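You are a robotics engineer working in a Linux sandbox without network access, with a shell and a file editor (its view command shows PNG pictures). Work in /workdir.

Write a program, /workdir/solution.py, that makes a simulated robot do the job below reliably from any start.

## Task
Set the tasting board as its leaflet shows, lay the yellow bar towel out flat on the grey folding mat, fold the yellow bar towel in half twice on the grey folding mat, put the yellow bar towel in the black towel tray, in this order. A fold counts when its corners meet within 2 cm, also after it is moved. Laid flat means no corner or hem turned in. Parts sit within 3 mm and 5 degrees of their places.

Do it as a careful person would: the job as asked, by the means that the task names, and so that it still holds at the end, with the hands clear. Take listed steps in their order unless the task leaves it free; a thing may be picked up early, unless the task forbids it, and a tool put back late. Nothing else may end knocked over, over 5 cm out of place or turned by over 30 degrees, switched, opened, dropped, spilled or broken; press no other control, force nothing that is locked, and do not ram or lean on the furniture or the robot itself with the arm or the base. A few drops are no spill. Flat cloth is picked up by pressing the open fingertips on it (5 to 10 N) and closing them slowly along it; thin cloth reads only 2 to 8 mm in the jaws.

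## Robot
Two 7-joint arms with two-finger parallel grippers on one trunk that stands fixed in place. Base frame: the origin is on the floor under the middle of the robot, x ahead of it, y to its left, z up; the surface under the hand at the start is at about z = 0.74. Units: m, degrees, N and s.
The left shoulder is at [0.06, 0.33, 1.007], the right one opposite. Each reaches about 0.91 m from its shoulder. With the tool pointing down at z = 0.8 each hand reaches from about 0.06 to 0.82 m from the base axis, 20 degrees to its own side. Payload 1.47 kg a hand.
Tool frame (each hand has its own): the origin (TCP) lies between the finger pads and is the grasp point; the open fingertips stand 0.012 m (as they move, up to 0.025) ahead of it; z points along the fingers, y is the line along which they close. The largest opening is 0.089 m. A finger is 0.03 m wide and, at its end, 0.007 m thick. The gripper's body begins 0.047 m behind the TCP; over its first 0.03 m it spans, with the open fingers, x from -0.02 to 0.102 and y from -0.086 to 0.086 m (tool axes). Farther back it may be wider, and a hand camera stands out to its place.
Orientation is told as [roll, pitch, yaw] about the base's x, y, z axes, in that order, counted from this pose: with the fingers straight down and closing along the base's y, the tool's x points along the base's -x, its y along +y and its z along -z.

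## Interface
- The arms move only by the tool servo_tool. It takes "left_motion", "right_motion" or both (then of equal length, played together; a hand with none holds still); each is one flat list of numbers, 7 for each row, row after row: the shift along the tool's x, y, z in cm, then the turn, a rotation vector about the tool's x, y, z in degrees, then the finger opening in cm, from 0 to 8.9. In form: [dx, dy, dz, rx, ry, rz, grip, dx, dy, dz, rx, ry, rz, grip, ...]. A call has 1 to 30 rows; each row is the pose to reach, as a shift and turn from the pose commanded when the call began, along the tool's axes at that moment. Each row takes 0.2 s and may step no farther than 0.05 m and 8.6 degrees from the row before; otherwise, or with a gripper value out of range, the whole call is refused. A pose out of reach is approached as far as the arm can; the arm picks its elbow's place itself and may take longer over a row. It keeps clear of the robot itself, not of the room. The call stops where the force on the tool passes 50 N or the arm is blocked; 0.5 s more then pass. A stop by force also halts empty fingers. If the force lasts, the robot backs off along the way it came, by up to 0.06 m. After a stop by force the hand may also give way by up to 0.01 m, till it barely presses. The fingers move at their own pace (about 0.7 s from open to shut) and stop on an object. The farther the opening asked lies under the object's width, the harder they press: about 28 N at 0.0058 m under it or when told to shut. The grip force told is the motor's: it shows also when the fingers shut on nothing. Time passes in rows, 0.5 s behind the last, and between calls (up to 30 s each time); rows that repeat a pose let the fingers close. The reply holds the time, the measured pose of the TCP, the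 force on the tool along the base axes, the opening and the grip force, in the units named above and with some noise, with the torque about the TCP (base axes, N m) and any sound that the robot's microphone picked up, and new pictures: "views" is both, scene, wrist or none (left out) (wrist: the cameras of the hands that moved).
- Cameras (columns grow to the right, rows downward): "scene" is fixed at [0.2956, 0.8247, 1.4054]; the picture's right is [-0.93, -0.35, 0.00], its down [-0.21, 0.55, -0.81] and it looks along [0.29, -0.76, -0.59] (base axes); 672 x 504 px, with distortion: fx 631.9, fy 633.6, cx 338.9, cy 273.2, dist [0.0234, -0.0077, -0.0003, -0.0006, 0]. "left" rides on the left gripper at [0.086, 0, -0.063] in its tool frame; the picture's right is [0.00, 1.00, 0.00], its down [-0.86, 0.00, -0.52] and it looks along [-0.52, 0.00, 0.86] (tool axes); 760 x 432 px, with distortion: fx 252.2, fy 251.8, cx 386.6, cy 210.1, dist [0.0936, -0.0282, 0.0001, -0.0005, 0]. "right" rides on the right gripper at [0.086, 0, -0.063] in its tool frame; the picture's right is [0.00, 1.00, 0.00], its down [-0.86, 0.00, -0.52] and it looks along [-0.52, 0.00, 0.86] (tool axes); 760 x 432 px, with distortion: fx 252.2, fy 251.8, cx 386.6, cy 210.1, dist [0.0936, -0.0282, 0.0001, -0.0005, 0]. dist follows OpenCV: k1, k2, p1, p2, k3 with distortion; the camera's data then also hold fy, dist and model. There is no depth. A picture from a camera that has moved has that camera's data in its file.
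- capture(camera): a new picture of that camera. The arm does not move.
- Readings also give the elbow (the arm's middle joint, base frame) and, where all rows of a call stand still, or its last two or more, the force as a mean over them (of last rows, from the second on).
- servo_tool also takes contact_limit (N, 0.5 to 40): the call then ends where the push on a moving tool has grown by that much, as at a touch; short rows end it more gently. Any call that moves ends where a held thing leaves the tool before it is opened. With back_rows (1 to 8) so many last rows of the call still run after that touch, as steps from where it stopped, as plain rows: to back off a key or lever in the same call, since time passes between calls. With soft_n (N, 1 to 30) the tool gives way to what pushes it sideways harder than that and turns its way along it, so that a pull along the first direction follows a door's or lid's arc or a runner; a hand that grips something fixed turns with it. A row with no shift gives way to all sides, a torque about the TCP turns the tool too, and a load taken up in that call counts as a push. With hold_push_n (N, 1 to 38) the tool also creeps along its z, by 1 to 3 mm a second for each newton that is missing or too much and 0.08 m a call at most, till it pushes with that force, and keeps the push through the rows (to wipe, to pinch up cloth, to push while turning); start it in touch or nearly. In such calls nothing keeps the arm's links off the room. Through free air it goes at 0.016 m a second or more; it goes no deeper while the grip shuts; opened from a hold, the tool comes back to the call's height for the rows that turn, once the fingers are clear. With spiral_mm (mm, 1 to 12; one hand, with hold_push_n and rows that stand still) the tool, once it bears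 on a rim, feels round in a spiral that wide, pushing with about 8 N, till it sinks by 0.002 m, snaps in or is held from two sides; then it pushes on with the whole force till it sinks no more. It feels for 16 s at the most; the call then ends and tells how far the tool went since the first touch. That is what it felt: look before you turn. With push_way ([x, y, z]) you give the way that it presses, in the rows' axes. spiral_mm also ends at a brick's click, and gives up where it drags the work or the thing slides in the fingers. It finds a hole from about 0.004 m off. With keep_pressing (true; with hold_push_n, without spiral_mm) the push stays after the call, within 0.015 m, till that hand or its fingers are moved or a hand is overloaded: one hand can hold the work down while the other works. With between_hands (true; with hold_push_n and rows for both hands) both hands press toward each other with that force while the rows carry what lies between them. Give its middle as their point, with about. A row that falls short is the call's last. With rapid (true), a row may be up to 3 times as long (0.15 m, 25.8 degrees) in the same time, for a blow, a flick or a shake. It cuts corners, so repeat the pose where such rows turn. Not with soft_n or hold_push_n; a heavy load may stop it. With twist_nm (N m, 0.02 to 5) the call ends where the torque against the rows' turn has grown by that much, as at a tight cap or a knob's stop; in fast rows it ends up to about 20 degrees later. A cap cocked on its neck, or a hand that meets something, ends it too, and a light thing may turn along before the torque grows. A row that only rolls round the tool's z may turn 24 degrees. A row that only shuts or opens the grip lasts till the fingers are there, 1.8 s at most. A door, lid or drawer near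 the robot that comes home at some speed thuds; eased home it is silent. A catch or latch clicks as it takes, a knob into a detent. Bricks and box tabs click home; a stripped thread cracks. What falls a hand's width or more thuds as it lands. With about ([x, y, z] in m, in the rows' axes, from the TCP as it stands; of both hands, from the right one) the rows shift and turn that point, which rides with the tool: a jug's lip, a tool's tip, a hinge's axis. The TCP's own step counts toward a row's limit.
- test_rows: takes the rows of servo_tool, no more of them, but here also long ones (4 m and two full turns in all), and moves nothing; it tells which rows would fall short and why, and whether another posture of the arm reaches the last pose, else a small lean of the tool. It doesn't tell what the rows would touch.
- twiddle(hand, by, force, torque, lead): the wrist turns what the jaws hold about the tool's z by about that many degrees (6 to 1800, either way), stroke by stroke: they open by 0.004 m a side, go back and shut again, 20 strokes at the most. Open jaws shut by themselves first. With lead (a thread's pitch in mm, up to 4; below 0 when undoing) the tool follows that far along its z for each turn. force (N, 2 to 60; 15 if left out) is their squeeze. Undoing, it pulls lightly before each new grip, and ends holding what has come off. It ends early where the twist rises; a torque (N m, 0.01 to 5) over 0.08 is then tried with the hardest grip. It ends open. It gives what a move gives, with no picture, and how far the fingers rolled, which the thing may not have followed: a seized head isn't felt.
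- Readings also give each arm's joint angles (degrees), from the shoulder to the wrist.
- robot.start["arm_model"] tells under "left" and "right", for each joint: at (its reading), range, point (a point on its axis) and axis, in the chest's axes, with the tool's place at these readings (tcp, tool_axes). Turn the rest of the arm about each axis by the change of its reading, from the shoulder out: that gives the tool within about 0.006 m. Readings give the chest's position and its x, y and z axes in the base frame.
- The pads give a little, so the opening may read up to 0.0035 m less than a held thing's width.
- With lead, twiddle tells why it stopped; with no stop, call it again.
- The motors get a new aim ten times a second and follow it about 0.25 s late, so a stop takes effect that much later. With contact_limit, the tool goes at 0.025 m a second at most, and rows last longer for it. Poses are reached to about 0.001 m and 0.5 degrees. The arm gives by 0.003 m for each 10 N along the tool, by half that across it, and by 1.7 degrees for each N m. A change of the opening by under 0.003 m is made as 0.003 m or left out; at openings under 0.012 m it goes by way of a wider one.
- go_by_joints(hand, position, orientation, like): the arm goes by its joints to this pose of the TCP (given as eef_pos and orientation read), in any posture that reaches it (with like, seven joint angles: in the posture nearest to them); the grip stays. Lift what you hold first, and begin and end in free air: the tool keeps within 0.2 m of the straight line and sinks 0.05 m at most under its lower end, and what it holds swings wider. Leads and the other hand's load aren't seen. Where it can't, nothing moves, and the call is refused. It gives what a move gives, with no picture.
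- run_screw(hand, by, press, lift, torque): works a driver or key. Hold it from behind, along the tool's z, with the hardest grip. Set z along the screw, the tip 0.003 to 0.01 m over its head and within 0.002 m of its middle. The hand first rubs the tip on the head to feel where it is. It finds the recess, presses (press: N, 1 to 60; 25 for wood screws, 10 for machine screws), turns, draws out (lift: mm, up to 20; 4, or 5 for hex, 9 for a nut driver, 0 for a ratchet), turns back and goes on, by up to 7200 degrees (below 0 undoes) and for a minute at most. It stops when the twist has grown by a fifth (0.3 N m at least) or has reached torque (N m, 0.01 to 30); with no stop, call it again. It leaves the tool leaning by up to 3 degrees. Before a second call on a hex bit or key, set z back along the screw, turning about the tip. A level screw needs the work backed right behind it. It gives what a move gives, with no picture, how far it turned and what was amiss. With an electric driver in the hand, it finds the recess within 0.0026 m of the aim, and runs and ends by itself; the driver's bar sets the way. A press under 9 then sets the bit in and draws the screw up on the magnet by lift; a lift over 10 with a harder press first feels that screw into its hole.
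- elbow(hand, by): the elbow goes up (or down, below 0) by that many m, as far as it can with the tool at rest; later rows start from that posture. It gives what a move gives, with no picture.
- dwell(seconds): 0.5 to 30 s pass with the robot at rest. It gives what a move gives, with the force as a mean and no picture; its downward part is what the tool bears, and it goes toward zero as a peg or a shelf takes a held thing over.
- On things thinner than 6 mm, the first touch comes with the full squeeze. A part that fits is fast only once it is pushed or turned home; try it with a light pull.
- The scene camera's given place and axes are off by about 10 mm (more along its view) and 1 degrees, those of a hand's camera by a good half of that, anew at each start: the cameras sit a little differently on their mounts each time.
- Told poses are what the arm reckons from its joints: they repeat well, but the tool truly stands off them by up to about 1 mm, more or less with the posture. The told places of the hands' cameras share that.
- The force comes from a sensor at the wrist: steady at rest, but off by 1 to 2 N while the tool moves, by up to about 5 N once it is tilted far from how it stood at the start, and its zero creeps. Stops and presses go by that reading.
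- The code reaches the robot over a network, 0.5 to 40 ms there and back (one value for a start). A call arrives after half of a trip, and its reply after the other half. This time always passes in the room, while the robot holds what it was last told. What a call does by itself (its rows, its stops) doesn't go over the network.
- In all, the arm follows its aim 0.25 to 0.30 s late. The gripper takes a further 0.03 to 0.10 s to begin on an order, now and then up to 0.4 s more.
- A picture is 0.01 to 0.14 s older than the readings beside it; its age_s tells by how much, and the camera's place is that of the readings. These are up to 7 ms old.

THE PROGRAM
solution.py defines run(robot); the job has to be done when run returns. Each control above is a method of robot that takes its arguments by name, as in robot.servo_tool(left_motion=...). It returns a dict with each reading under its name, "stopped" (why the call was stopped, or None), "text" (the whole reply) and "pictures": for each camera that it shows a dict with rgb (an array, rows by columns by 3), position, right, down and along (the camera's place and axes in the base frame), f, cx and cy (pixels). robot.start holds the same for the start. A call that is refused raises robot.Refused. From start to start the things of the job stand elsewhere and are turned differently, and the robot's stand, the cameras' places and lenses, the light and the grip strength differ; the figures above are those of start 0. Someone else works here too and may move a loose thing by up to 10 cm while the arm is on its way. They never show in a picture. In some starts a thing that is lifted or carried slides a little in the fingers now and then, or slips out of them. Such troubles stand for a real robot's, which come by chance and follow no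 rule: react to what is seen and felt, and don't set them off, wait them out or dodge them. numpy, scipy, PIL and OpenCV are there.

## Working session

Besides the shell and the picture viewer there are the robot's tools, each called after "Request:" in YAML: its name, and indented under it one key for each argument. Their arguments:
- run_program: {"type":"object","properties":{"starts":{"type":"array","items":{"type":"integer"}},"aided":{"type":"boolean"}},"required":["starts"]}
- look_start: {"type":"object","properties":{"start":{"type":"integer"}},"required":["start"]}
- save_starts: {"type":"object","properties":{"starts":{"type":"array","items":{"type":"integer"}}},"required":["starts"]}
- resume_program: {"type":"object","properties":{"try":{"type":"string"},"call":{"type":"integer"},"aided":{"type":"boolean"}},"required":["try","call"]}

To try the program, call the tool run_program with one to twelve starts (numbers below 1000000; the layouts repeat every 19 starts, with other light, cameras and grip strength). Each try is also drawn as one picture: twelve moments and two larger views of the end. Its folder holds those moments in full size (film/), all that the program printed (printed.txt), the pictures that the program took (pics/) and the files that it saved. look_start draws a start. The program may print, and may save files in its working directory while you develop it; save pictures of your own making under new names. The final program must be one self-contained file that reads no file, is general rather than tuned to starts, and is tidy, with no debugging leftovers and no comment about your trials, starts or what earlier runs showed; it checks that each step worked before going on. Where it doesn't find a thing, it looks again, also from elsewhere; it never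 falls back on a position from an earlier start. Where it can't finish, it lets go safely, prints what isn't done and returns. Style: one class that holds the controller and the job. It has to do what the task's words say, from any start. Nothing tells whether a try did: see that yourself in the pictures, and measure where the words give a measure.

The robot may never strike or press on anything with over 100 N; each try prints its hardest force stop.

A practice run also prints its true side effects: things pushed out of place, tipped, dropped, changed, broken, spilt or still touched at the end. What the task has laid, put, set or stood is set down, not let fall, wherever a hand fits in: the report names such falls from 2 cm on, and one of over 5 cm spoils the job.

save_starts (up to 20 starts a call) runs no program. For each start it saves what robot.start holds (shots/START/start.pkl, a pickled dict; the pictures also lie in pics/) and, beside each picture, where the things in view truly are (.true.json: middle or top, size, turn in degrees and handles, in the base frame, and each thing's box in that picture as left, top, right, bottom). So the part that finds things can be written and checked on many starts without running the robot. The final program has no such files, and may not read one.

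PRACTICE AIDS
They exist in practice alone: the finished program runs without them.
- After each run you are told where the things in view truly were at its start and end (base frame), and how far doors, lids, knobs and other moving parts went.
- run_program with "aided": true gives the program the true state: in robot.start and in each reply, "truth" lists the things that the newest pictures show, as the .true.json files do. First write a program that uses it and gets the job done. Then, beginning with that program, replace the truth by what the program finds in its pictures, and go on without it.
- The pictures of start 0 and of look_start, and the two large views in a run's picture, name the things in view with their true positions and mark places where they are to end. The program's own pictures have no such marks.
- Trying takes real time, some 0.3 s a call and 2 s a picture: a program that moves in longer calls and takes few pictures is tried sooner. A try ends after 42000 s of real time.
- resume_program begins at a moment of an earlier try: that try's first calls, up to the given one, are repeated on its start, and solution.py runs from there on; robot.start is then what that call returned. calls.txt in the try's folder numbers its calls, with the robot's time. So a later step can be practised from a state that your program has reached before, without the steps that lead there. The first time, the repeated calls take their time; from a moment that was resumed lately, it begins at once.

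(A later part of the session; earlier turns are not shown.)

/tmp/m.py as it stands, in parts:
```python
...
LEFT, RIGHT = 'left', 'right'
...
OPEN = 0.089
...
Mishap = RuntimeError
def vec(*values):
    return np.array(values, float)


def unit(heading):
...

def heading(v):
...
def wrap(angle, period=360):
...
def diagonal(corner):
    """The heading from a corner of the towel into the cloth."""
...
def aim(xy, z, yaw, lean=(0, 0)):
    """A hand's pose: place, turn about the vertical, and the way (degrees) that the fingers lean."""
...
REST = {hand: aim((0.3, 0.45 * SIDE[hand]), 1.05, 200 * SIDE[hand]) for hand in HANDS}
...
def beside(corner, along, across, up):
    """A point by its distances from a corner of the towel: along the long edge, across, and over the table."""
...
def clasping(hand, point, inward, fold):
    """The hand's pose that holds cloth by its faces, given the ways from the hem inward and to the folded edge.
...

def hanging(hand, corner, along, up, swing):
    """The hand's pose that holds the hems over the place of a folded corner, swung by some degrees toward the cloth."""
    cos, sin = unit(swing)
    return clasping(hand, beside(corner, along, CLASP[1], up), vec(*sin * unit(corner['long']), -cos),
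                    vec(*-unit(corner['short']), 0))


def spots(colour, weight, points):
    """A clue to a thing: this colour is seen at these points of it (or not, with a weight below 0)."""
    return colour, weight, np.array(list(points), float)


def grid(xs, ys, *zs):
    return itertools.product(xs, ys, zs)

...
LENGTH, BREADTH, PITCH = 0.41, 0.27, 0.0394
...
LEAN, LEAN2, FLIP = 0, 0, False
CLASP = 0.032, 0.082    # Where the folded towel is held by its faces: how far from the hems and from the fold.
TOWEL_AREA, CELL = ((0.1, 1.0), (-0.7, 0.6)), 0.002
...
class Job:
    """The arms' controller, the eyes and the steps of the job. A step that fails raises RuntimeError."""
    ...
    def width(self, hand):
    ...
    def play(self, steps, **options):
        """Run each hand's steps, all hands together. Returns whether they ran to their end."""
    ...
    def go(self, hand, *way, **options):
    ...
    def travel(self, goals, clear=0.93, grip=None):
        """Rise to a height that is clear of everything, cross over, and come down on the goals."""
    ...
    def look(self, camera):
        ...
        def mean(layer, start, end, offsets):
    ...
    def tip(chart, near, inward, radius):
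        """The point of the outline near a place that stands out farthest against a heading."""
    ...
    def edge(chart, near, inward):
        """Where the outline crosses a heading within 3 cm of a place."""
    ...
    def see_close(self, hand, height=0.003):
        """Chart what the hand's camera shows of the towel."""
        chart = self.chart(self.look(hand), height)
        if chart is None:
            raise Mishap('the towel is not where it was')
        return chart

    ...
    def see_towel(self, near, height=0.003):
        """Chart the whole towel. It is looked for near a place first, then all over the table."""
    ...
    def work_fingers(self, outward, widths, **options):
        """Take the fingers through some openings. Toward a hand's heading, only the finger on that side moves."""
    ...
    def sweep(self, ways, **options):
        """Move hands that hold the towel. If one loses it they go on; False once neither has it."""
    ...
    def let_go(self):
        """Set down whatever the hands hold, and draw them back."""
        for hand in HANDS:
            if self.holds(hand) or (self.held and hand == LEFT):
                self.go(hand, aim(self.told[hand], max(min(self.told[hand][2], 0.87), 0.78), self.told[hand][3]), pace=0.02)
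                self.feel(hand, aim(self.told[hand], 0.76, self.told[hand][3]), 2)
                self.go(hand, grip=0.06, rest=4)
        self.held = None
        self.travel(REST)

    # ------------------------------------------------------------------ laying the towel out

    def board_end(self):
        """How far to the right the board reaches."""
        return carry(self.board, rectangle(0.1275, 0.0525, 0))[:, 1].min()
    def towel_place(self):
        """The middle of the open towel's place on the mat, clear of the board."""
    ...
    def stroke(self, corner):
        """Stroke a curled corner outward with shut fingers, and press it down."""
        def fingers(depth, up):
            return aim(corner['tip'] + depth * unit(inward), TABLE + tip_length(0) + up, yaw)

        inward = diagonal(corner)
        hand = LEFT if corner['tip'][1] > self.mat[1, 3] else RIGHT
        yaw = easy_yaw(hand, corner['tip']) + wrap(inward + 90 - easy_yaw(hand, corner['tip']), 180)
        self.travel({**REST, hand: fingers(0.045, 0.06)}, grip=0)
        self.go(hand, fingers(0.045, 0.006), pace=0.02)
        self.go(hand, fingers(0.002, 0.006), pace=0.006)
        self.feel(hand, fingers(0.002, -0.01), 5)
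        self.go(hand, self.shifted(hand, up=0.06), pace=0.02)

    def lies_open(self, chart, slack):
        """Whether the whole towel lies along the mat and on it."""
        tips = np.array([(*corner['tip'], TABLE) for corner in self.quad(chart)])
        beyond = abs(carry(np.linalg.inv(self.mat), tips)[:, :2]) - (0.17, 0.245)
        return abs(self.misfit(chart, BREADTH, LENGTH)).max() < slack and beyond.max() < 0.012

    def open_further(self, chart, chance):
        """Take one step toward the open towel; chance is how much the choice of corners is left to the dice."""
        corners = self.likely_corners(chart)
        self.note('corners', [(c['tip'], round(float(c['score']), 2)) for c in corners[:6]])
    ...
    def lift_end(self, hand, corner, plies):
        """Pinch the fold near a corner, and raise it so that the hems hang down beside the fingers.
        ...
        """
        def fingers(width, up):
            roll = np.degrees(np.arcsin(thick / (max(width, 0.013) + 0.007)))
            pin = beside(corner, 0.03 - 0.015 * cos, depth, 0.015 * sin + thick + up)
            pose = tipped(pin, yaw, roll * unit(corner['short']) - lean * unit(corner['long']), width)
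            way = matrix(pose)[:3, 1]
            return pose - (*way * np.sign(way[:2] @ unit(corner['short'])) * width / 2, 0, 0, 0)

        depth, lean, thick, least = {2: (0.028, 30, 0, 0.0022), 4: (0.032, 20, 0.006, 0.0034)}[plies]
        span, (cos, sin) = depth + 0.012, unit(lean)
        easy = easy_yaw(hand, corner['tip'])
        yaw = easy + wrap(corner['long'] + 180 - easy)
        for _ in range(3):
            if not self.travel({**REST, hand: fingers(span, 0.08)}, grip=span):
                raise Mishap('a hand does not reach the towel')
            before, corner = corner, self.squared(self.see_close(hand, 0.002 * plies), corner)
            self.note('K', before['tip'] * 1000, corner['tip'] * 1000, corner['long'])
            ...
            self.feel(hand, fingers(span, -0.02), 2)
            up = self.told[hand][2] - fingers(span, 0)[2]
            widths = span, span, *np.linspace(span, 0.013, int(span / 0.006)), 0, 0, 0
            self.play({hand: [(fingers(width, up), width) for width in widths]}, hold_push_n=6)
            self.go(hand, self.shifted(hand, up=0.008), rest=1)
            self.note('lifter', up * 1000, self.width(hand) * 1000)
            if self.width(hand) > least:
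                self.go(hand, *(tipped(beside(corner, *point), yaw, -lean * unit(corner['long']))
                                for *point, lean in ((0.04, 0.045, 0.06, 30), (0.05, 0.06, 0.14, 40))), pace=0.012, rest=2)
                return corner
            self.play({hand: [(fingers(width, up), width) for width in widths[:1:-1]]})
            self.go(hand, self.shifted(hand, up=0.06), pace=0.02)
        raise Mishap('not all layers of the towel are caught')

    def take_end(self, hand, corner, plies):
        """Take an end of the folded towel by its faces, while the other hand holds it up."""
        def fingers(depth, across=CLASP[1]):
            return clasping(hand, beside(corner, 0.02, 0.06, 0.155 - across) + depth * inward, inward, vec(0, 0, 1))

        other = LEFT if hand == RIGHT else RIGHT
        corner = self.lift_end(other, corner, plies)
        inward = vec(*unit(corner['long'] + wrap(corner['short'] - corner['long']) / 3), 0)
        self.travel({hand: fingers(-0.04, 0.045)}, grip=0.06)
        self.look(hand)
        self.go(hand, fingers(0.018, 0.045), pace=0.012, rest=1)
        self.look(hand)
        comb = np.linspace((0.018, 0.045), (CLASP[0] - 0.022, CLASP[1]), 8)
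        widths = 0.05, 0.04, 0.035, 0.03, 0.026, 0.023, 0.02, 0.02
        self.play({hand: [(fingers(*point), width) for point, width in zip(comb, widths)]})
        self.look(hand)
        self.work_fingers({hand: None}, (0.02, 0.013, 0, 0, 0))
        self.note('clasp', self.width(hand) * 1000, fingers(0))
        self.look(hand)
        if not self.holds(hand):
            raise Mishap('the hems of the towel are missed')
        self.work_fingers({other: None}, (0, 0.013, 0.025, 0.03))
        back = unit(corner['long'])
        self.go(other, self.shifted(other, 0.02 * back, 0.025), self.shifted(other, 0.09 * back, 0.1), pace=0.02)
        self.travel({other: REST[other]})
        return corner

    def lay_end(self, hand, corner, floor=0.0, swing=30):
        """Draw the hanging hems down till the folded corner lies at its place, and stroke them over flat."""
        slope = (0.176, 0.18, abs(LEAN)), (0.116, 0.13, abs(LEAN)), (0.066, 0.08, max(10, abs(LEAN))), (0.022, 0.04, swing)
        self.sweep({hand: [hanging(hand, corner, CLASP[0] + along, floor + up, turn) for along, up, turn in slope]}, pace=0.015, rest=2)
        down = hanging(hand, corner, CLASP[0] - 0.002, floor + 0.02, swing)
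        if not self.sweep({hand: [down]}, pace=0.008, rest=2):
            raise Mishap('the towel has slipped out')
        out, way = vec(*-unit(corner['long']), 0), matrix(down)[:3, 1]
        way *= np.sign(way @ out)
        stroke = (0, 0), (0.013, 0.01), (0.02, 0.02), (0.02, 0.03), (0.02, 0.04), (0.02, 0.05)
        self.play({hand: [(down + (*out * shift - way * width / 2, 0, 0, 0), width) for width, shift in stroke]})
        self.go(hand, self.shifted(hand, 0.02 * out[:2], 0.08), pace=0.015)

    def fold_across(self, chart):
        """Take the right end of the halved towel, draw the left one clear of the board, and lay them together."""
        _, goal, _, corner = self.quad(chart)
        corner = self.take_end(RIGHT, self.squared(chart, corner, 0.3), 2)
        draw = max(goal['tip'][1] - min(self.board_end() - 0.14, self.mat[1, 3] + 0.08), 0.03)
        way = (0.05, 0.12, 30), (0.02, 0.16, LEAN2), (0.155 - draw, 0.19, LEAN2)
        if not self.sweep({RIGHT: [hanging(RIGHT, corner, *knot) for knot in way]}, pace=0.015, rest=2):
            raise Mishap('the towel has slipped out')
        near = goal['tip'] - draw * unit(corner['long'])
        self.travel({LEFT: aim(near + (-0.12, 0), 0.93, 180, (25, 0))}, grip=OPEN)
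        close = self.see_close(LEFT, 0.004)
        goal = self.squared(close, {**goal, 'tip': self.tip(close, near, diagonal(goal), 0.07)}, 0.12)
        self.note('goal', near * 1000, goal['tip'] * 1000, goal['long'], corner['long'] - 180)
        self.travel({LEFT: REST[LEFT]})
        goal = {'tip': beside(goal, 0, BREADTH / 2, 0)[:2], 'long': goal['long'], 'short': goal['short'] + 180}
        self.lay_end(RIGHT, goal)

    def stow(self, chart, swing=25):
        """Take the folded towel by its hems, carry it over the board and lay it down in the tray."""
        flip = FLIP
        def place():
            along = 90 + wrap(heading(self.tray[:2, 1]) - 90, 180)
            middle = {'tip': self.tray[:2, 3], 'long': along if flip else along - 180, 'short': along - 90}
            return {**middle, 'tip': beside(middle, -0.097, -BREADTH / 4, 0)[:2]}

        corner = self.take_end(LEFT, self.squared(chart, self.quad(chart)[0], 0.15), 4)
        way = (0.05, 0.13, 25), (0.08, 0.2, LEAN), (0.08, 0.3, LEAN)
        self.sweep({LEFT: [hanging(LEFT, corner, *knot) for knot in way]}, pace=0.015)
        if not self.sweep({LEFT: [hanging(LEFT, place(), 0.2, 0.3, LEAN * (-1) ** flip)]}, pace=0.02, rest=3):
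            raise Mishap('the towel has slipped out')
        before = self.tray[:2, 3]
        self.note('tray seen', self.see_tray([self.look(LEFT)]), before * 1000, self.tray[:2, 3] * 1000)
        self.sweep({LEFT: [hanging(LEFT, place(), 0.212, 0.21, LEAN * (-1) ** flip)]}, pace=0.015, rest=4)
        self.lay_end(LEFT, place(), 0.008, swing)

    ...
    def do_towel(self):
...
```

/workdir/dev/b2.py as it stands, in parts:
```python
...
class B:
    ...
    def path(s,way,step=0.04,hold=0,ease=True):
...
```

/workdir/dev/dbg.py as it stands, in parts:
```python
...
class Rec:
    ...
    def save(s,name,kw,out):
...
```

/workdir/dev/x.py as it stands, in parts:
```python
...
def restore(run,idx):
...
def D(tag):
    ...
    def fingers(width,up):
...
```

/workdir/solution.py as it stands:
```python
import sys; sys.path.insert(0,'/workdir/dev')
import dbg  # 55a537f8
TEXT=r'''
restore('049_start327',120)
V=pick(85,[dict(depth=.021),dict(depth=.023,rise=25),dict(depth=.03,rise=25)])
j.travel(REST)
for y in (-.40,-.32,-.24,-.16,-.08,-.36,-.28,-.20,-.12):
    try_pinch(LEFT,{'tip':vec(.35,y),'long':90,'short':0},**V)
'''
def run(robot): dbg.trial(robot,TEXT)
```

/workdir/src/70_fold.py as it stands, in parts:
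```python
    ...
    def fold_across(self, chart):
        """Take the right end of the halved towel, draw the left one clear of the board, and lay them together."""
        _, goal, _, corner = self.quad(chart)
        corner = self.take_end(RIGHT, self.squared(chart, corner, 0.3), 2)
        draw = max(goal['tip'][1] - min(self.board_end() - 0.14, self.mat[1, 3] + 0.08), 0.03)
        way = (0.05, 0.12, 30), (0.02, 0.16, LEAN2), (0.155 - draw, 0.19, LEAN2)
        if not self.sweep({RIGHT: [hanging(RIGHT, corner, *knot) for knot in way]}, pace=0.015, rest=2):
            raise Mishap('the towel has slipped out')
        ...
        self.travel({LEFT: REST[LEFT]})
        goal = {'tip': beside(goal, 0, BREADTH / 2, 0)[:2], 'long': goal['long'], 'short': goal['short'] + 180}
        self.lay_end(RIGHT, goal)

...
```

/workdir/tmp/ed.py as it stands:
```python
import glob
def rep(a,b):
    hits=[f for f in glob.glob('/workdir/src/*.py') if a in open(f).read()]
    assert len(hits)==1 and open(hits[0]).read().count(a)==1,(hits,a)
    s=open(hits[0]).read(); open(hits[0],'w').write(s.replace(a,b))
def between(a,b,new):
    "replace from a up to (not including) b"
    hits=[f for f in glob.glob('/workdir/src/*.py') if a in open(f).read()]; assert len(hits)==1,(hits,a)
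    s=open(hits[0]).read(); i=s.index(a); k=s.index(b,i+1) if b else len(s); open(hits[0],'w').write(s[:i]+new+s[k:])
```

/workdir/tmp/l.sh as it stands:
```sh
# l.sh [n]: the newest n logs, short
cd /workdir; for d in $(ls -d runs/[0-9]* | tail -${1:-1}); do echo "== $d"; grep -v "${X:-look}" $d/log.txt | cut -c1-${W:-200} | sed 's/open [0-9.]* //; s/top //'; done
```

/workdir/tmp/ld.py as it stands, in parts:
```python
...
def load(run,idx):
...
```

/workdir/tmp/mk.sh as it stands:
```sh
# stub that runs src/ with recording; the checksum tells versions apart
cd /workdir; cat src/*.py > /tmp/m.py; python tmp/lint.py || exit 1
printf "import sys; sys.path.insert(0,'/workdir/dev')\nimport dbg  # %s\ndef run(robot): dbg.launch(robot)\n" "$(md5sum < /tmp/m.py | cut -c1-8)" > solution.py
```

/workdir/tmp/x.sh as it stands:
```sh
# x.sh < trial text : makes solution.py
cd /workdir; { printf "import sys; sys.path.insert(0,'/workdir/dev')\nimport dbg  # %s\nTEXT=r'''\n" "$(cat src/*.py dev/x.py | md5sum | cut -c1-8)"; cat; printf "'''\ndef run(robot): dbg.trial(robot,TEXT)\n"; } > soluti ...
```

View /tmp/a.png

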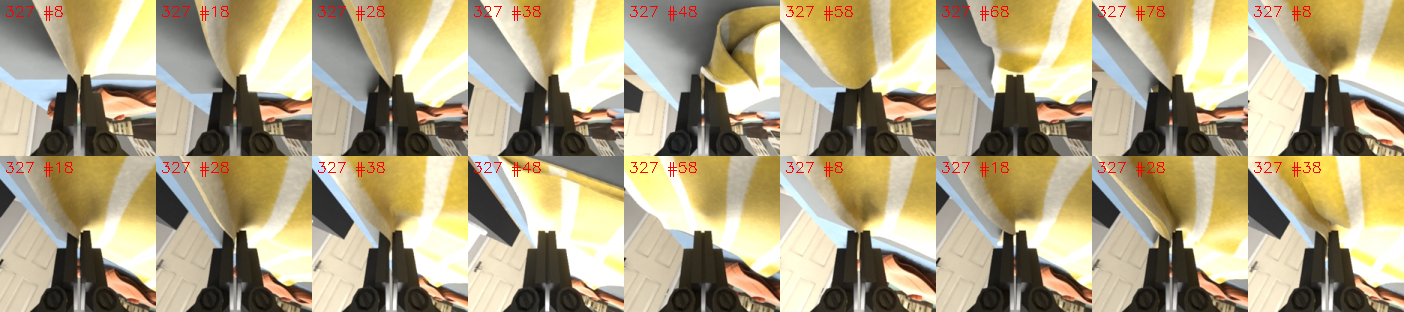

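```bash
cd /workdir && for r in 075 076 077 078; do grep -v "look\|astride" runs/${r}*/log.txt | cut -c1-150 | sed 's/open [0-9.]* //'; done
```

```text
quad [array([ 357., -119.]), array([ 493., -125.]), array([ 511., -323.]), array([ 371., -327.])]
K [ 0.357 -0.119] -86.053
#8 pinched [[491,-125,750],[491,-126,749],[489,-126,745],[489,-124,741]] top 777 d 1 4 9 4 5 8 w 44.0 4.0
#11 flap [[433,-117,790],[430,-115,787],[428,-112,790],[404,-132,763]] top 902 d 4 41 42 4 7 39 w 60.1 4.0
#15 shut [[416,-126,788],[415,-124,784],[408,-124,787],[400,-125,770]] top 902 d 4 18 24 7 8 20 w 4.3 4.3
#19 held [ 411 -124  770] [[6,-2,17],[5,1,14],[-2,1,17],[-10,0,0]] max 23 w 4.0 30.4
#21 hang [[470,-198,1013],[473,-197,1015],[471,-192,1019],[459,-149,1003]] top 1018 d 3 47 51 6 8 51 w 4.0 30.4
#22 hangS [ 468 -184 1003] [[2,-13,10],[5,-13,12],[3,-8,16],[-9,35,0]] max 51 w 4.0 30.4
#24 laid [[461,-93,798],[465,-91,799],[463,-84,801],[469,-58,782]] top 801 d 4 32 39 7 9 37 w 4.0 30.4
#27 free [[460,-60,748],[463,-56,748],[465,-49,747],[483,-44,745]] top 765 d 4 18 28 7 12 23 w 19.5 30.4
#28 end [468 -52 745] [[-8,-8,3],[-5,-4,3],[-3,3,2],[15,8,0]] max 28 w 19.5 30.4
P 76 {'depth': 0.032, 'thick': 0.006}
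  touch -1.458
#6 pinched [[508,-133,749],[510,-135,749],[508,-135,745],[509,-133,741]] top 767 d 2 4 8 4 4 8 w 43.7 4.0
#9 flap [[437,-115,774],[425,-124,763],[421,-121,764],[413,-122,760]] top 893 d 18 9 28 5 19 12 w 59.5 4.0
#13 shut [[416,-128,770],[414,-130,763],[411,-129,764],[404,-130,762]] top 893 d 7 7 14 3 7 10 w 4.3 4.0
#17 held [ 412 -128  762] [[6,2,8],[3,-2,0],[-1,1,2],[-7,-1,0]] max 15 w 4.0 30.1
#19 hangS [ 483 -178  994] [[3,-16,15],[13,-12,12],[9,-5,16],[-24,33,0]] max 59 w 4.0 30.1
#23 free [[478,-60,749],[486,-59,749],[485,-56,748],[490,-52,741]] top 764 d 8 9 16 3 8 11 w 19.5 30.1
#24 end [485 -57 741] [[-7,-3,8],[1,-2,8],[0,1,7],[5,5,0]] max 16 w 19.5 30.1
P 77 {'depth': 0.05, 'thick': 0.006, 'down': 0.045}
  touch -1.083
#6 pinched [[495,-124,750],[496,-125,749],[493,-126,745],[494,-124,741]] top 783 d 1 4 9 5 5 8 w 61.7 10.5
#9 flap [[438,-125,805],[427,-134,797],[426,-131,798],[401,-132,795]] top 904 d 16 25 38 3 15 26 w 61.7 9.9
#13 shut [[421,-136,803],[427,-139,798],[420,-136,799],[411,-133,798]] top 904 d 8 9 11 7 4 17 w 4.3 9.9
#17 held [ 420 -136  797] [[2,0,5],[7,-2,0],[0,0,1],[-10,2,0]] max 17 w 4.3 29.5
#19 hangS [ 473 -193  994] [[-5,-3,7],[1,-5,0],[2,0,9],[4,8,11]] max 17 w 4.3 29.5
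#23 free [[460,-71,748],[467,-74,749],[468,-67,749],[470,-58,743]] top 773 d 7 10 17 7 9 17 w 20.5 29.5
#24 end [466 -68 743] [[-6,-3,5],[1,-6,6],[2,1,6],[4,10,0]] max 17 w 20.5 29.5
P 78 {'depth': 0.034, 'thick': 0.009, 'lean': 0}
  touch -1.368
#4 !! ['right hand out of reach, approached as far as the arm can: row 8 (row 8: joint 7 at its end (1 is at the shoulder); short by 0.001 m and 3.0 d
#6 pinched [[496,-128,750],[498,-130,749],[495,-130,746],[496,-128,741]] top 770 d 3 5 9 4 4 8 w 45.6 3.7
#9 flap [[459,-96,794],[450,-95,786],[448,-93,787],[434,-94,779]] top 900 d 12 16 29 3 13 17 w 59.5 3.7
#13 shut [[455,-178,790],[466,-146,801],[459,-139,800],[410,-93,781]] top 900 d 35 69 96 9 40 79 w 5.3 3.7
#17 held [ 448 -139  781] [[7,-40,9],[18,-6,21],[11,0,20],[-37,46,0]] max 97 w 5.3 29.5
#19 hangS [ 448 -202  946] [[18,5,0],[3,-26,24],[4,-24,32],[-24,44,38]] max 76 w 4.7 29.5
#23 free [[463,-35,752],[469,-28,747],[468,-20,748],[475,-15,742]] top 774 d 10 10 25 8 16 15 w 19.5 29.5
#24 end [469 -24 742] [[-6,-11,10],[0,-3,5],[-1,5,6],[6,10,0]] max 25 w 19.5 29.5
```

```bash
cd /workdir && cat > tmp/jt.py <<'E'
import sys,glob,pickle,numpy as np
d,hand,a,b=sys.argv[1],sys.argv[2],int(sys.argv[3]),int(sys.argv[4])
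for f in sorted(glob.glob('/workdir/runs/%s*/rec/0*'%d))[a:b+1]:
    n,kw,o=pickle.load(open(f,'rb'))
    if n=='start': print([(j['range']) for j in o['arm_model'][hand]['joints']] if 'joints' in o['arm_model'][hand] else o['arm_model'][hand])
    if hand+'_motion' in kw or kw.get('hand')==hand: print(f[-19:-4],np.round(o[hand+'_eef_pos'],3),np.round(o[hand+'_orientation']),np.round(o[hand+'_joint angles']).astype(int),np.round(o[hand+'_elbow'],2))
E
python tmp/jt.py 084 left 0 0 | cut -c1-400; python tmp/jt.py 084 left 70 93; python tmp/jt.py 084 right 24 44
```

```text
{'at': [78.48, -22.92, -63.83, 123.49, -22.06, 68.54, -154.94], 'range': [[-175.0, 175.0], [-116.0, 118.0], [-175.0, 175.0], [-3.0, 181.0], [-175.0, 175.0], [-95.0, 178.0], [-175.0, 175.0]], 'point': [[0.06, 0.33, 0.0], [0.06, 0.33, 0.0], [0.0372, 0.4418, 0.2699], [0.0876, 0.4303, 0.2789], [0.4127, 0.311, 0.2208], [0.4127, 0.311, 0.2208], [0.4817, 0.2789, 0.1238]], 'axis': [[0.0, 0.0, -1.0], [0.97
0070_servo_tool [0.381 0.004 0.948] [  0.  -0. -14.] [ 142  -41  -81  119  -43   74 -116] [0.24 0.4  1.23]
0071_servo_tool [ 0.393 -0.072  0.865] [ -0. -55. -50.] [ 142  -55  -97  142 -143   39  -82] [0.28 0.44 1.17]
0073_servo_tool [ 0.432 -0.117  0.864] [ -0. -55. -50.] [ 153  -58 -103  130 -140   37  -86] [0.31 0.4  1.15]
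0075_servo_tool [ 0.426 -0.11   0.828] [ -0. -55. -49.] [ 154  -61 -107  131 -147   40  -82] [0.32 0.4  1.13]
0077_servo_tool [ 0.426 -0.11   0.828] [ -0. -55. -49.] [ 154  -61 -107  131 -147   40  -82] [0.32 0.4  1.13]
0082_servo_tool [ 0.442 -0.134  0.879] [  7.  43. 164.] [ 165  -95  -81  125 -132   94   86] [0.36 0.35 0.99]
0083_servo_tool [ 0.448 -0.152  0.916] [  19.   34. -159.] [ 175  -66  -89  110 -105   86  123] [0.33 0.3  1.13]
0084_servo_tool [ 0.448 -0.152  0.915] [  19.   34. -159.] [ 175  -66  -89  110 -105   86  123] [0.33 0.3  1.13]
0085_servo_tool [ 0.449 -0.151  0.92 ] [  18.   34. -159.] [ 175  -63  -90  109 -103   85  123] [0.32 0.3  1.14]
0086_servo_tool [0.722 0.154 1.061] [  0.  35. 179.] [142 -65 -79  88 -93  80  54] [0.3  0.45 1.14]
0088_servo_tool [0.721 0.138 0.971] [  0.  35. 179.] [ 142  -70  -86   95 -100   74   61] [0.31 0.46 1.11]
0089_servo_tool [0.723 0.306 0.807] [  30.   31. -164.] [ 113  -96  -95  103 -102   45   47] [0.22 0.58 0.97]
0090_servo_tool [0.724 0.329 0.787] [  30.   31. -164.] [ 112  -98  -97  102 -101   43   43] [0.22 0.58 0.96]
0091_servo_tool [0.725 0.37  0.791] [  30.   31. -164.] [108 -99 -95 101 -97  44  36] [0.2  0.59 0.96]
0092_servo_tool [0.725 0.391 0.872] [  30.   31. -164.] [107 -92 -89 102 -89  50  34] [0.2 0.6 1. ]
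0093_servo_tool [0.622 0.254 0.999] [   0.   25. -180.] [115 -63 -75 113 -80  77  54] [0.21 0.54 1.15]
0026_servo_tool [ 0.387 -0.44   0.864] [ -0. -55.  59.] [-32   0 -17 146  57  70  34] [ 0.1  -0.37  1.3 ]
0028_servo_tool [ 0.418 -0.391  0.864] [ -0. -55.  59.] [-26  -2 -11 149  64  64  37] [ 0.09 -0.36  1.3 ]
0030_servo_tool [ 0.413 -0.398  0.827] [  0. -55.  58.] [-27   5 -12 148  68  63  30] [ 0.12 -0.38  1.29]
0032_servo_tool [ 0.413 -0.398  0.827] [  0. -55.  58.] [-27   5 -12 148  68  63  30] [ 0.12 -0.38  1.29]
0037_servo_tool [ 0.427 -0.37   0.95 ] [ -0.  35. 178.] [-28 -42  27 166  48  24 -40] [-0.07 -0.23  1.25]
0041_servo_tool [ 0.43  -0.142  0.797] [  35.   30. -154.] [-52 -54 109 152  32  11  18] [-0.05 -0.1   1.16]
0042_servo_tool [ 0.427 -0.118  0.777] [  35.   30. -154.] [-54 -57 113 148  32  12  22] [-0.05 -0.09  1.15]
0043_servo_tool [ 0.423 -0.078  0.782] [  35.   30. -154.] [-51 -60 112 142  31  20  25] [-0.07 -0.09  1.14]
0044_servo_tool [ 0.421 -0.057  0.862] [  35.   30. -154.] [-42 -58  97 140  25  32  22] [-0.09 -0.12  1.16]
```

```bash
cd /workdir && python - <<'E'
import sys; sys.path.insert(0,'tmp')
from ed import *
between("def hanging(hand","\n\n\n",'''def hanging(hand, corner, along, up, swing):
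    """The hand's pose that holds the hems over the place of an open corner, swung by some degrees toward the cloth.

    As long as the cloth hangs, its middle is under the fingers.
    """
    cos, sin = unit(swing)
    across = np.interp(up, (0.04, 0.12), (CLASP[1], BREADTH / 4))
    return clasping(hand, beside(corner, along, across, up), vec(*sin * unit(corner['long']), -cos),
                    vec(*unit(corner['short']), 0))


def opposite(corner):
    """The other corner at the same end of the folded towel."""
    return {'tip': beside(corner, 0, BREADTH / 2, 0)[:2], 'long': corner['long'], 'short': corner['short'] + 180}''')
rep("CLASP = 0.032, 0.082 ","PINCH = {2: (0.022, 30, 0, 0.0013, 0.155), 4: (0.036, 20, 0.006, 0.0024, 0.14)}\nCLASP = 0.034, 0.055 ")
rep("depth, lean, thick, least = {2: (0.028, 30, 0, 0.0022), 4: (0.032, 20, 0.006, 0.0034)}[plies]","depth, lean, thick, least, top = PINCH[plies]")
rep("((0.04, 0.045, 0.06, 30), (0.05, 0.06, 0.14, 40))","((0.04, 0.045, 0.06, 30), (0.055, 0.06, top, 40))")
between("        def fingers(depth, across=CLASP[1]):","        self.note('clasp'",'''        def fingers(depth, up):
            return clasping(hand, beside(corner, 0.025, 0.06, up) + depth * inward, inward, vec(0, 0, 1))

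        other = LEFT if hand == RIGHT else RIGHT
        corner = self.lift_end(other, corner, plies)
        inward = vec(*unit(corner['long'] + wrap(corner['short'] - corner['long']) / 3), 0)
        entry = PINCH[plies][-1] - 0.03
        self.travel({hand: fingers(-0.04, entry + 0.04)}, grip=0.06)
        self.reading = self.robot.elbow(hand=hand, by=0.3)
        views = [self.look(hand)]
        self.go(hand, fingers(-0.04, entry), rest=2)
        views.append(self.look(hand))
        self.go(hand, fingers(0.018, entry), pace=0.012, rest=2)
        views.append(self.look(hand))
        low = self.lowest(views, plies) - beside(corner, 0.025, 0.06, 0)
        self.note('low', (low @ inward) * 1000, low[2] * 1000)
        comb = np.linspace((0.018, entry), vec(low @ inward, low[2]) + CLASP, 8)
        widths = 0.05, 0.04, 0.035, 0.03, 0.026, 0.023, 0.02, 0.02
        self.play({hand: [(fingers(*point), width) for point, width in zip(comb, widths)]})
        self.work_fingers({hand: None}, (0.02, 0.013, 0, 0, 0))
''')
rep("self.note('clasp', self.width(hand) * 1000, fingers(0))","self.note('clasp', self.width(hand) * 1000)")
rep("        self.travel({other: REST[other]})\n        return corner","        self.travel({other: REST[other]})\n        return opposite(corner)")
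between("        self.travel({LEFT: aim(near + (-0.12","        self.travel({LEFT: REST[LEFT]})",'''        self.travel({LEFT: aim(near + (-0.1, 0), 0.93, 180, (25, 0))}, grip=OPEN)
        close = self.see_close(LEFT, 0.005)
        goal = {**goal, 'tip': self.tip(close, near, diagonal(goal), 0.07)}
        hem = [self.edge(close, beside(goal, 0, across, 0)[:2], goal['long']) for across in (0.02, 0.11)]
        short = heading(hem[1] - hem[0])
        side = self.edge(close, beside(goal, 0.02, 0, 0)[:2], short)
        self.note('goal', near * 1000, goal['tip'] * 1000, short)
        goal = {'tip': hem[0] + (side - hem[0]) @ unit(short) * unit(short), 'long': short + 90, 'short': short}
        self.note('goal', goal['tip'] * 1000)
''')
rep("'short': along - 90}","'short': along + 90}")
rep("        self.sweep({LEFT: [hanging(LEFT, corner, *knot) for knot in way]}, pace=0.015)\n","        self.sweep({LEFT: [hanging(LEFT, corner, *knot) for knot in way]}, pace=0.015)\n")
rep("        out, way = vec(*-unit","        self.look(hand)\n        out, way = vec(*-unit")
rep("        self.travel(REST)\n\n","        self.travel(REST)\n\n    def lowest(self, views, plies):\n        raise Mishap('no')\n\n")
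E
cat >> dev/x.py <<'E'
def true_lowest(s,views,plies):
    out=s.robot.r.capture(camera='scene'); s.robot.save('capture',{'camera':'scene'},out)
    c=np.array([t for t in out['truth'] if 'own_corners' in t and 'towel' in t['name']][0]['own_corners'])
    k=np.argsort(norm(c[:,:2]-s.told[views[0]['camera']][:2],axis=1))[:plies]
    return c[k].mean(0)
Job.lowest=true_lowest
E
sh tmp/mk.sh; sh tmp/x.sh <<'E'
restore('049_start327',106)
chart=j.see_towel(j.towel_place() + (0.12, 0.03))
Job.lay_out=lambda s:chart
j.do_towel()
D('end')
E
```

```text
UNKNOWN self.lowestTraceback (most recent call last):
  File "<stdin>", line 56, in <module>
  File "/workdir/tmp/ed.py", line 4, in rep
    assert len(hits)==1 and open(hits[0]).read().count(a)==1,(hits,a)
           ^^^^^^^^^^^^^^^^^^^^^^^^^^^^^^^^^^^^^^^^^^^^^^^^^
AssertionError: (['/workdir/src/60_towel.py', '/workdir/src/70_fold.py'], '        self.travel(REST)\n\n')
```

Request:
resume_program:
  try: "049_start327"
  call: 106
  aided: true

```text
start 327: the program ran to its end; ended at 434 s after 87 calls; force stops 0; side effects: none; picture: runs/088_start327/film.png
truly, at the start (base frame, m): tasting board middle [0.545, 0.254, 0.752], turned -91.0 degrees; orange tasting cup middle [0.428, 0.137, 0.766], turned 104.0 degrees; orange name sign middle [0.337, 0.277, 0.78], turned -70.0 degrees; green tasting cup middle [0.415, 0.376, 0.766], turned -69.0 degrees; green name sign middle [0.43, 0.064, 0.78], turned -18.0 degrees; purple tasting cup middle [0.448, 0.215, 0.766], turned 86.0 degrees; purple name sign middle [0.389, 0.293, 0.78], turned 67.0 degrees; cocoa shaker middle [0.351, 0.099, 0.769], turned -8.0 degrees; yellow bar towel middle [0.739, -0.107, 0.744], its own corners [[0.697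, 0.081, 0.741], [0.761, -0.061, 0.743], [0.754, -0.193, 0.744], [0.694, 0.014, 0.742]], 44% lying open; grey folding mat top [0.47, -0.2, 0.74], turned 90.0 degrees; black towel tray inside top [0.72, 0.255, 0.744], turned 90.0 degrees; black towel tray middle [0.72, 0.255, 0.752], turned -90.0 degrees
truly, at the end (base frame, m): tasting board middle [0.545, 0.254, 0.752], turned -91.0 degrees; orange tasting cup middle [0.428, 0.137, 0.766], turned 104.0 degrees; orange name sign middle [0.337, 0.277, 0.78], turned -70.0 degrees; green tasting cup middle [0.415, 0.376, 0.766], turned -69.0 degrees; green name sign middle [0.43, 0.064, 0.78], turned -18.0 degrees; purple tasting cup middle [0.448, 0.215, 0.766], turned 86.0 degrees; purple name sign middle [0.389, 0.293, 0.78], turned 67.0 degrees; cocoa shaker middle [0.351, 0.099, 0.769], turned -8.0 degrees; yellow bar towel middle [0.737, 0.24, 0.76], its own corners [[0.817, 0.082, 0.742], [0.676, 0.295, 0.754], [0.765, 0.351, 0.745], [0.742, 0.373, 0.752]], 34% lying open; grey folding mat top [0.47, -0.2, 0.74], turned 90.0 degrees; black towel tray inside top [0.72, 0.255, 0.744], turned 90.0 degrees; orange t-shirt middle [0.46, -0.605, 0.749], its own corners (two of the hem, then the upper outer ends) [[0.488, -0.589, 0.748], [0.566, -0.511, 0.755], [0.54, -0.829, 0.741], [0.561, -0.538, 0.748]], the middle of its top edge [0.584, -0.574, 0.742], 46% lying open
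```

```bash
cd /workdir && X=zzz sh tmp/l.sh 1 | tail -n +8 | sed 's/ d [0-9 ]*$//'
```

```text
#18 look right [[480,-416,744],[488,-411,753],[485,-6,752],[486,-4,741]] 758
  t274 FOLD1 [-2.628 -0.667 -2.257  6.663  3.807]
#20 look left [[480,-416,744],[488,-411,753],[485,-6,752],[486,-4,741]] 758
  t280 K [ 359.616 -406.154] [ 359.977 -408.125] 88.955
  t287 lifter 1.78 2.8
#28 look right [[404,-406,785],[423,-409,783],[487,-25,752],[489,-24,741]] 911
#30 look right [[404,-406,785],[423,-409,783],[487,-25,752],[489,-24,741]] 911
#32 look right [[404,-406,785],[423,-409,783],[487,-25,752],[489,-24,741]] 911
  t302 low -23.513 44.0
  t307 clasp 2.8
#36 look right [[400,-404,787],[427,-410,784],[487,-28,752],[489,-27,741]] 911
#42 look left [[484,-364,965],[478,-341,950],[484,-97,752],[486,-95,741]] 965
  t327 goal [ 485.796 -119.866] [488.674 -95.048] 177.449
  t327 goal [493.976 -94.12 ]
#47 look right [[420,-81,752],[361,-133,784],[494,-108,752],[495,-107,741]] 798
#52 look right [[417,-82,743],[352,-113,764],[494,-108,752],[496,-107,741]] 798
  t357 FOLD2 [ -4.568 -19.861 -19.487 -29.54   19.977]
#54 look right [[417,-82,743],[352,-113,764],[494,-108,752],[496,-107,741]] 798
  t361 K [346.985 -99.255] [346.793 -93.924] -85.472
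  t369 lifter -0.866 2.8
#62 look left [[404,-96,759],[412,-151,896],[400,-89,758],[383,-104,752]] 896
#64 look left [[404,-96,759],[412,-151,896],[400,-89,758],[383,-104,752]] 896
#66 look left [[404,-96,759],[412,-151,896],[400,-89,758],[383,-104,752]] 896
  t386 low -8.39 51.25
  t391 clasp 4.3
#70 look left [[429,-90,762],[415,-150,896],[397,-113,757],[391,-114,749]] 896
#74 !! ['left hand out of reach, approached as far as the arm can: row 23 (row 23: the arm would meet the other arm; short by 0.013 m and 2.0 degrees)']
#77 look left [[826,101,850],[669,165,1039],[780,197,1024],[728,185,979]] 1071
  t413 tray seen True [722.087 257.514] [726.396 253.751]
#81 look left [[822,77,741],[666,264,748],[768,315,745],[734,281,752]] 805
#85 look left [[817,82,742],[676,295,754],[765,351,745],[742,373,752]] 802
  t431 TRAY [-68.747 107.288  -3.951  93.305  45.629]
#87 end [750 275 742] [[67,-193,0],[-74,20,12],[15,76,3],[-8,98,10]] max 300 w 88.3 88.7
```

```bash
cd /workdir && python tmp/pics.py /tmp/a.png 4 0.62 100,0,660,432 088_start327:28,30,32,36,42,47,52; python tmp/jt.py 088 right 24 50
```

```text
0026_servo_tool [ 0.39  -0.436  0.919] [ -0. -55.  59.] [-31  -9 -17 145  52  73  44] [ 0.06 -0.35  1.3 ]
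/rec/0027_elbow [ 0.39  -0.436  0.919] [ -0. -55.  59.] [-31  -9 -17 145  52  73  44] [ 0.06 -0.35  1.3 ]
0029_servo_tool [ 0.39  -0.436  0.879] [ -0. -55.  59.] [-30  -2 -17 146  55  70  37] [ 0.08 -0.36  1.3 ]
0031_servo_tool [ 0.42  -0.386  0.879] [ -0. -55.  59.] [-25  -5 -12 149  63  64  40] [ 0.08 -0.35  1.3 ]
0034_servo_tool [ 0.416 -0.392  0.854] [  0. -55.  59.] [-26   0 -13 149  65  64  34] [ 0.1  -0.36  1.3 ]
0035_servo_tool [ 0.416 -0.392  0.854] [ -0. -55.  59.] [-26   0 -13 149  65  64  34] [ 0.1  -0.36  1.3 ]
0040_servo_tool [ 0.414 -0.37   0.951] [ -0.  35. 179.] [-26 -46  25 168  47  26 -40] [-0.09 -0.23  1.24]
0044_servo_tool [ 0.433 -0.272  0.916] [ 0. 35. -2.] [ -17   15   25  108    0   92 -168] [ 0.19 -0.35  1.28]
0045_servo_tool [ 0.426 -0.137  0.798] [-35.  30. -22.] [  11   42   24   92  -14   94 -128] [ 0.28 -0.27  1.19]
0046_servo_tool [ 0.427 -0.114  0.777] [-35.  30. -22.] [  13   47   24   88  -14   94 -126] [ 0.3  -0.25  1.17]
0048_servo_tool [ 0.429 -0.072  0.782] [-35.  30. -22.] [  17   51   24   80  -13   98 -123] [ 0.3  -0.23  1.15]
0049_servo_tool [ 0.43  -0.052  0.862] [-35.  30. -22.] [  19   47   26   73  -11  108 -122] [ 0.29 -0.23  1.17]
0050_servo_tool [ 0.333 -0.245  1.096] [   2.   24. -175.] [-20 -66  23 146  24  74 -11] [-0.17 -0.23  1.17]
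```

View /tmp/a.png

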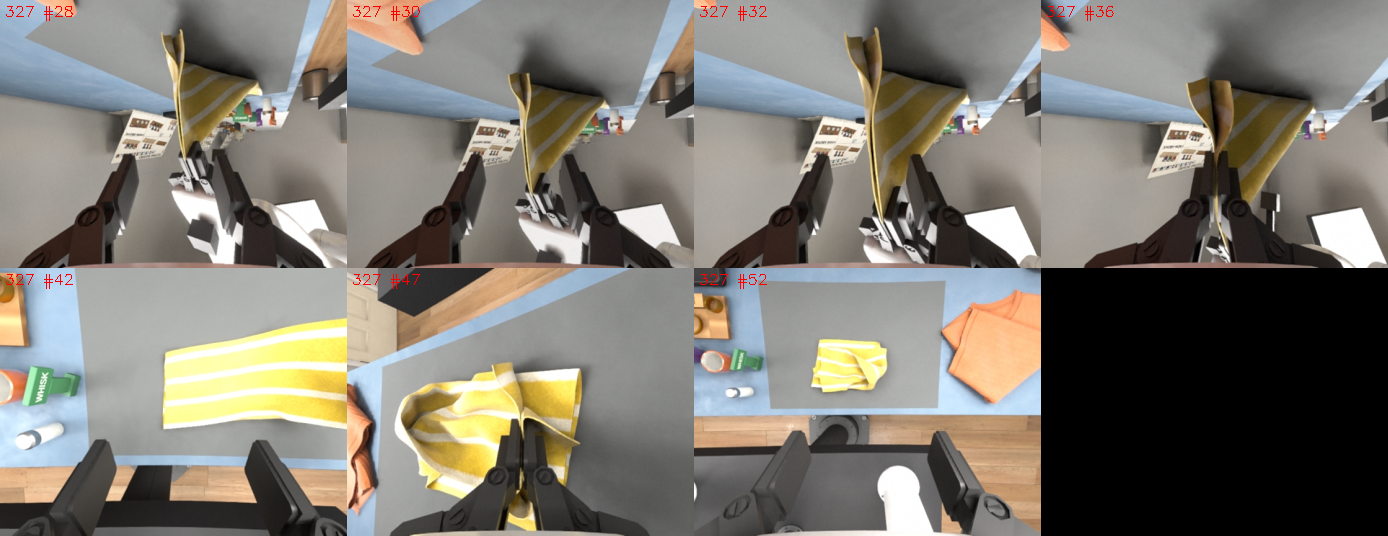

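```bash
cd /workdir && python - <<'E'
import sys; sys.path.insert(0,'tmp')
from ed import *
rep("        goal = {'tip': beside(goal, 0, BREADTH / 2, 0)[:2], 'long': goal['long'], 'short': goal['short'] + 180}\n","")
rep("        self.travel({other: REST[other]})\n        return opp","        self.travel({other: REST[other]})\n        self.reading = self.robot.elbow(hand=other, by=0.3)\n        return opp")
E
printf "    def lowest(self, views, plies):\n        raise Mishap('no')\n\n" >> src/70_fold.py
python tmp/jt.py 088 left 58 76;python tmp/jt.py 088 right 66 76
sh tmp/mk.sh; sh tmp/x.sh <<'E'
restore('049_start327',106)
chart=j.see_towel(j.towel_place() + (0.12, 0.03))
Job.lay_out=lambda s:chart
j.do_towel()
D('end')
E
```

```text
0060_servo_tool [ 0.376 -0.064  0.904] [  0. -55. -56.] [-33 -33  88 143 137  28  67] [-0.04  0.2   1.25]
/rec/0061_elbow [ 0.376 -0.064  0.904] [  0. -55. -56.] [-35  -4  88 137 160  12  22] [0.07 0.28 1.3 ]
0063_servo_tool [ 0.376 -0.065  0.864] [  0. -55. -55.] [-54 -16 108 140 156  23  34] [0.04 0.22 1.28]
0065_servo_tool [ 0.408 -0.112  0.864] [  0. -55. -56.] [-67 -26 120 129 148  24  49] [0.04 0.17 1.26]
0068_servo_tool [ 0.411 -0.118  0.86 ] [  0. -55. -56.] [-68 -28 121 128 148  24  50] [0.04 0.16 1.25]
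0069_servo_tool [ 0.406 -0.121  0.859] [  0. -55. -57.] [-68 -28 122 128 147  24  50] [0.04 0.16 1.25]
0074_servo_tool [ 0.413 -0.163  0.956] [   3.   35. -173.] [-53 -59  95 104  38  50  44] [-0.05  0.1   1.16]
0075_servo_tool [ 0.405 -0.17   1.06 ] [   0.   35. -175.] [-54 -48  92  92  23  61  48] [-0.03  0.12  1.2 ]
0076_servo_tool [0.705 0.155 1.061] [ -0.  35. 179.] [-107  -30  112   96   29   38   -1] [0.15 0.19 1.25]
0071_servo_tool [ 0.413 -0.159  0.898] [  0. -40.  94.] [-74 -35  73 142  73  84  45] [ 0.06 -0.17  1.25]
0072_servo_tool [ 0.42  -0.249  0.998] [  0. -40.  95.] [-78 -32  56 131  57  98  46] [ 0.08 -0.19  1.27]
0073_servo_tool [ 0.3  -0.45  1.05] [  0.  -0. 160.] [-67 -49  27 138  20  88 -30] [ 0.01 -0.15  1.24]
```

Request:
resume_program:
  try: "049_start327"
  call: 106
  aided: true

```text
start 327: the program ran to its end; ended at 430 s after 87 calls; force stops 0; side effects: none; picture: runs/089_start327/film.png
truly, at the start (base frame, m): tasting board middle [0.545, 0.254, 0.752], turned -91.0 degrees; orange tasting cup middle [0.428, 0.137, 0.766], turned 104.0 degrees; orange name sign middle [0.337, 0.277, 0.78], turned -70.0 degrees; green tasting cup middle [0.415, 0.376, 0.766], turned -69.0 degrees; green name sign middle [0.43, 0.064, 0.78], turned -18.0 degrees; purple tasting cup middle [0.448, 0.215, 0.766], turned 86.0 degrees; purple name sign middle [0.389, 0.293, 0.78], turned 67.0 degrees; cocoa shaker middle [0.351, 0.099, 0.769], turned -8.0 degrees; yellow bar towel middle [0.739, -0.107, 0.744], its own corners [[0.697, 0.081, 0.741], [0.761, -0.061, 0.743], [0.754, -0.193, 0.744], [0.694, 0.014, 0.742]], 44% lying open; grey folding mat top [0.47, -0.2, 0.74], turned 90.0 degrees; black towel tray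 inside top [0.72, 0.255, 0.744], turned 90.0 degrees; black towel tray middle [0.72, 0.255, 0.752], turned -90.0 degrees
truly, at the end (base frame, m): tasting board middle [0.545, 0.254, 0.752], turned -91.0 degrees; orange tasting cup middle [0.428, 0.137, 0.766], turned 104.0 degrees; orange name sign middle [0.337, 0.277, 0.78], turned -70.0 degrees; green tasting cup middle [0.415, 0.376, 0.766], turned -69.0 degrees; green name sign middle [0.43, 0.064, 0.78], turned -18.0 degrees; purple tasting cup middle [0.448, 0.215, 0.766], turned 86.0 degrees; purple name sign middle [0.389, 0.293, 0.78], turned 67.0 degrees; cocoa shaker middle [0.351, 0.099, 0.769], turned -8.0 degrees; yellow bar towel middle [0.739, 0.26, 0.749], its own corners [[0.795, 0.347, 0.761], [0.801, 0.343, 0.749], [0.792, 0.36, 0.753], [0.799, 0.366, 0.747]], 27% lying open; grey folding mat top [0.47, -0.2, 0.74], turned 90.0 degrees; black towel tray inside top [0.72, 0.255, 0.744], turned 90.0 degrees; orange t-shirt middle [0.46, -0.605, 0.749], its own corners (two of the hem, then the upper outer ends) [[0.488, -0.589, 0.748], [0.566, -0.511, 0.755], [0.54, -0.829, 0.741], [0.561, -0.538, 0.748]], the middle of its top edge [0.584, -0.574, 0.742], 46% lying open
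```

```bash
cd /workdir && X=zzz sh tmp/l.sh 1 | tail -n +11 | sed 's/ d [0-9 ]*$//' | uniq -f2
```

```text
  t275 K [ 358.96 -406.12] [ 359.899 -407.853] 88.829
  t283 lifter 1.88 2.5
#28 look right [[398,-400,782],[417,-405,781],[487,-23,752],[489,-22,742]] 909
#32 look right [[398,-400,782],[417,-405,781],[487,-23,752],[489,-22,742]] 910
  t298 low -22.432 41.5
  t303 clasp 2.8
#36 look right [[401,-401,786],[427,-408,782],[486,-26,752],[489,-25,742]] 909
#43 look left [[480,-359,962],[476,-343,948],[487,-97,752],[490,-95,742]] 962
  t324 goal [ 485.547 -119.861] [491.807 -95.981] 174.898
  t324 goal [498.842 -95.407]
#47 look right [[498,-109,791],[482,-113,745],[488,-97,751],[490,-95,741]] 791
#51 look right [[505,-100,756],[489,-107,745],[488,-95,747],[490,-93,741]] 764
  t347 FOLD2 [ 13.763 -12.114   3.699  -1.483   3.629]
#53 look right [[505,-100,756],[489,-107,745],[488,-95,747],[490,-93,741]] 764
  t352 K [356.911 -97.153] [ 355.444 -105.199] -84.336
  t360 lifter -1.366 2.5
#61 look left [[425,-110,756],[410,-127,755],[409,-115,765],[395,-113,759]] 891
#63 look left [[424,-110,756],[410,-127,755],[409,-116,765],[395,-113,759]] 891
  t376 low -10.953 18.75
  t386 clasp 4.3
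#69 look left [[424,-114,758],[419,-129,756],[411,-123,767],[402,-117,763]] 890
#77 look left [[774,139,1067],[780,155,1053],[769,158,1072],[761,189,1065]] 1079
  t409 tray seen True [722.087 257.514] [724.822 254.051]
#81 look left [[792,321,796],[795,331,780],[785,339,791],[791,348,791]] 801
#85 look left [[795,347,761],[801,343,749],[792,360,753],[799,366,747]] 765
  t426 TRAY [-4.22  -2.685  9.663  4.534  5.541]
#87 end [797 354 747] [[-2,-7,14],[4,-11,2],[-5,6,6],[2,12,0]] max 23 w 88.7 88.7
```

```bash
cd /workdir && python tmp/pics.py /tmp/a.png 4 0.62 100,0,660,432 089_start327:43,47,51,53,61,69,81,85
```

```text
(no output)
```

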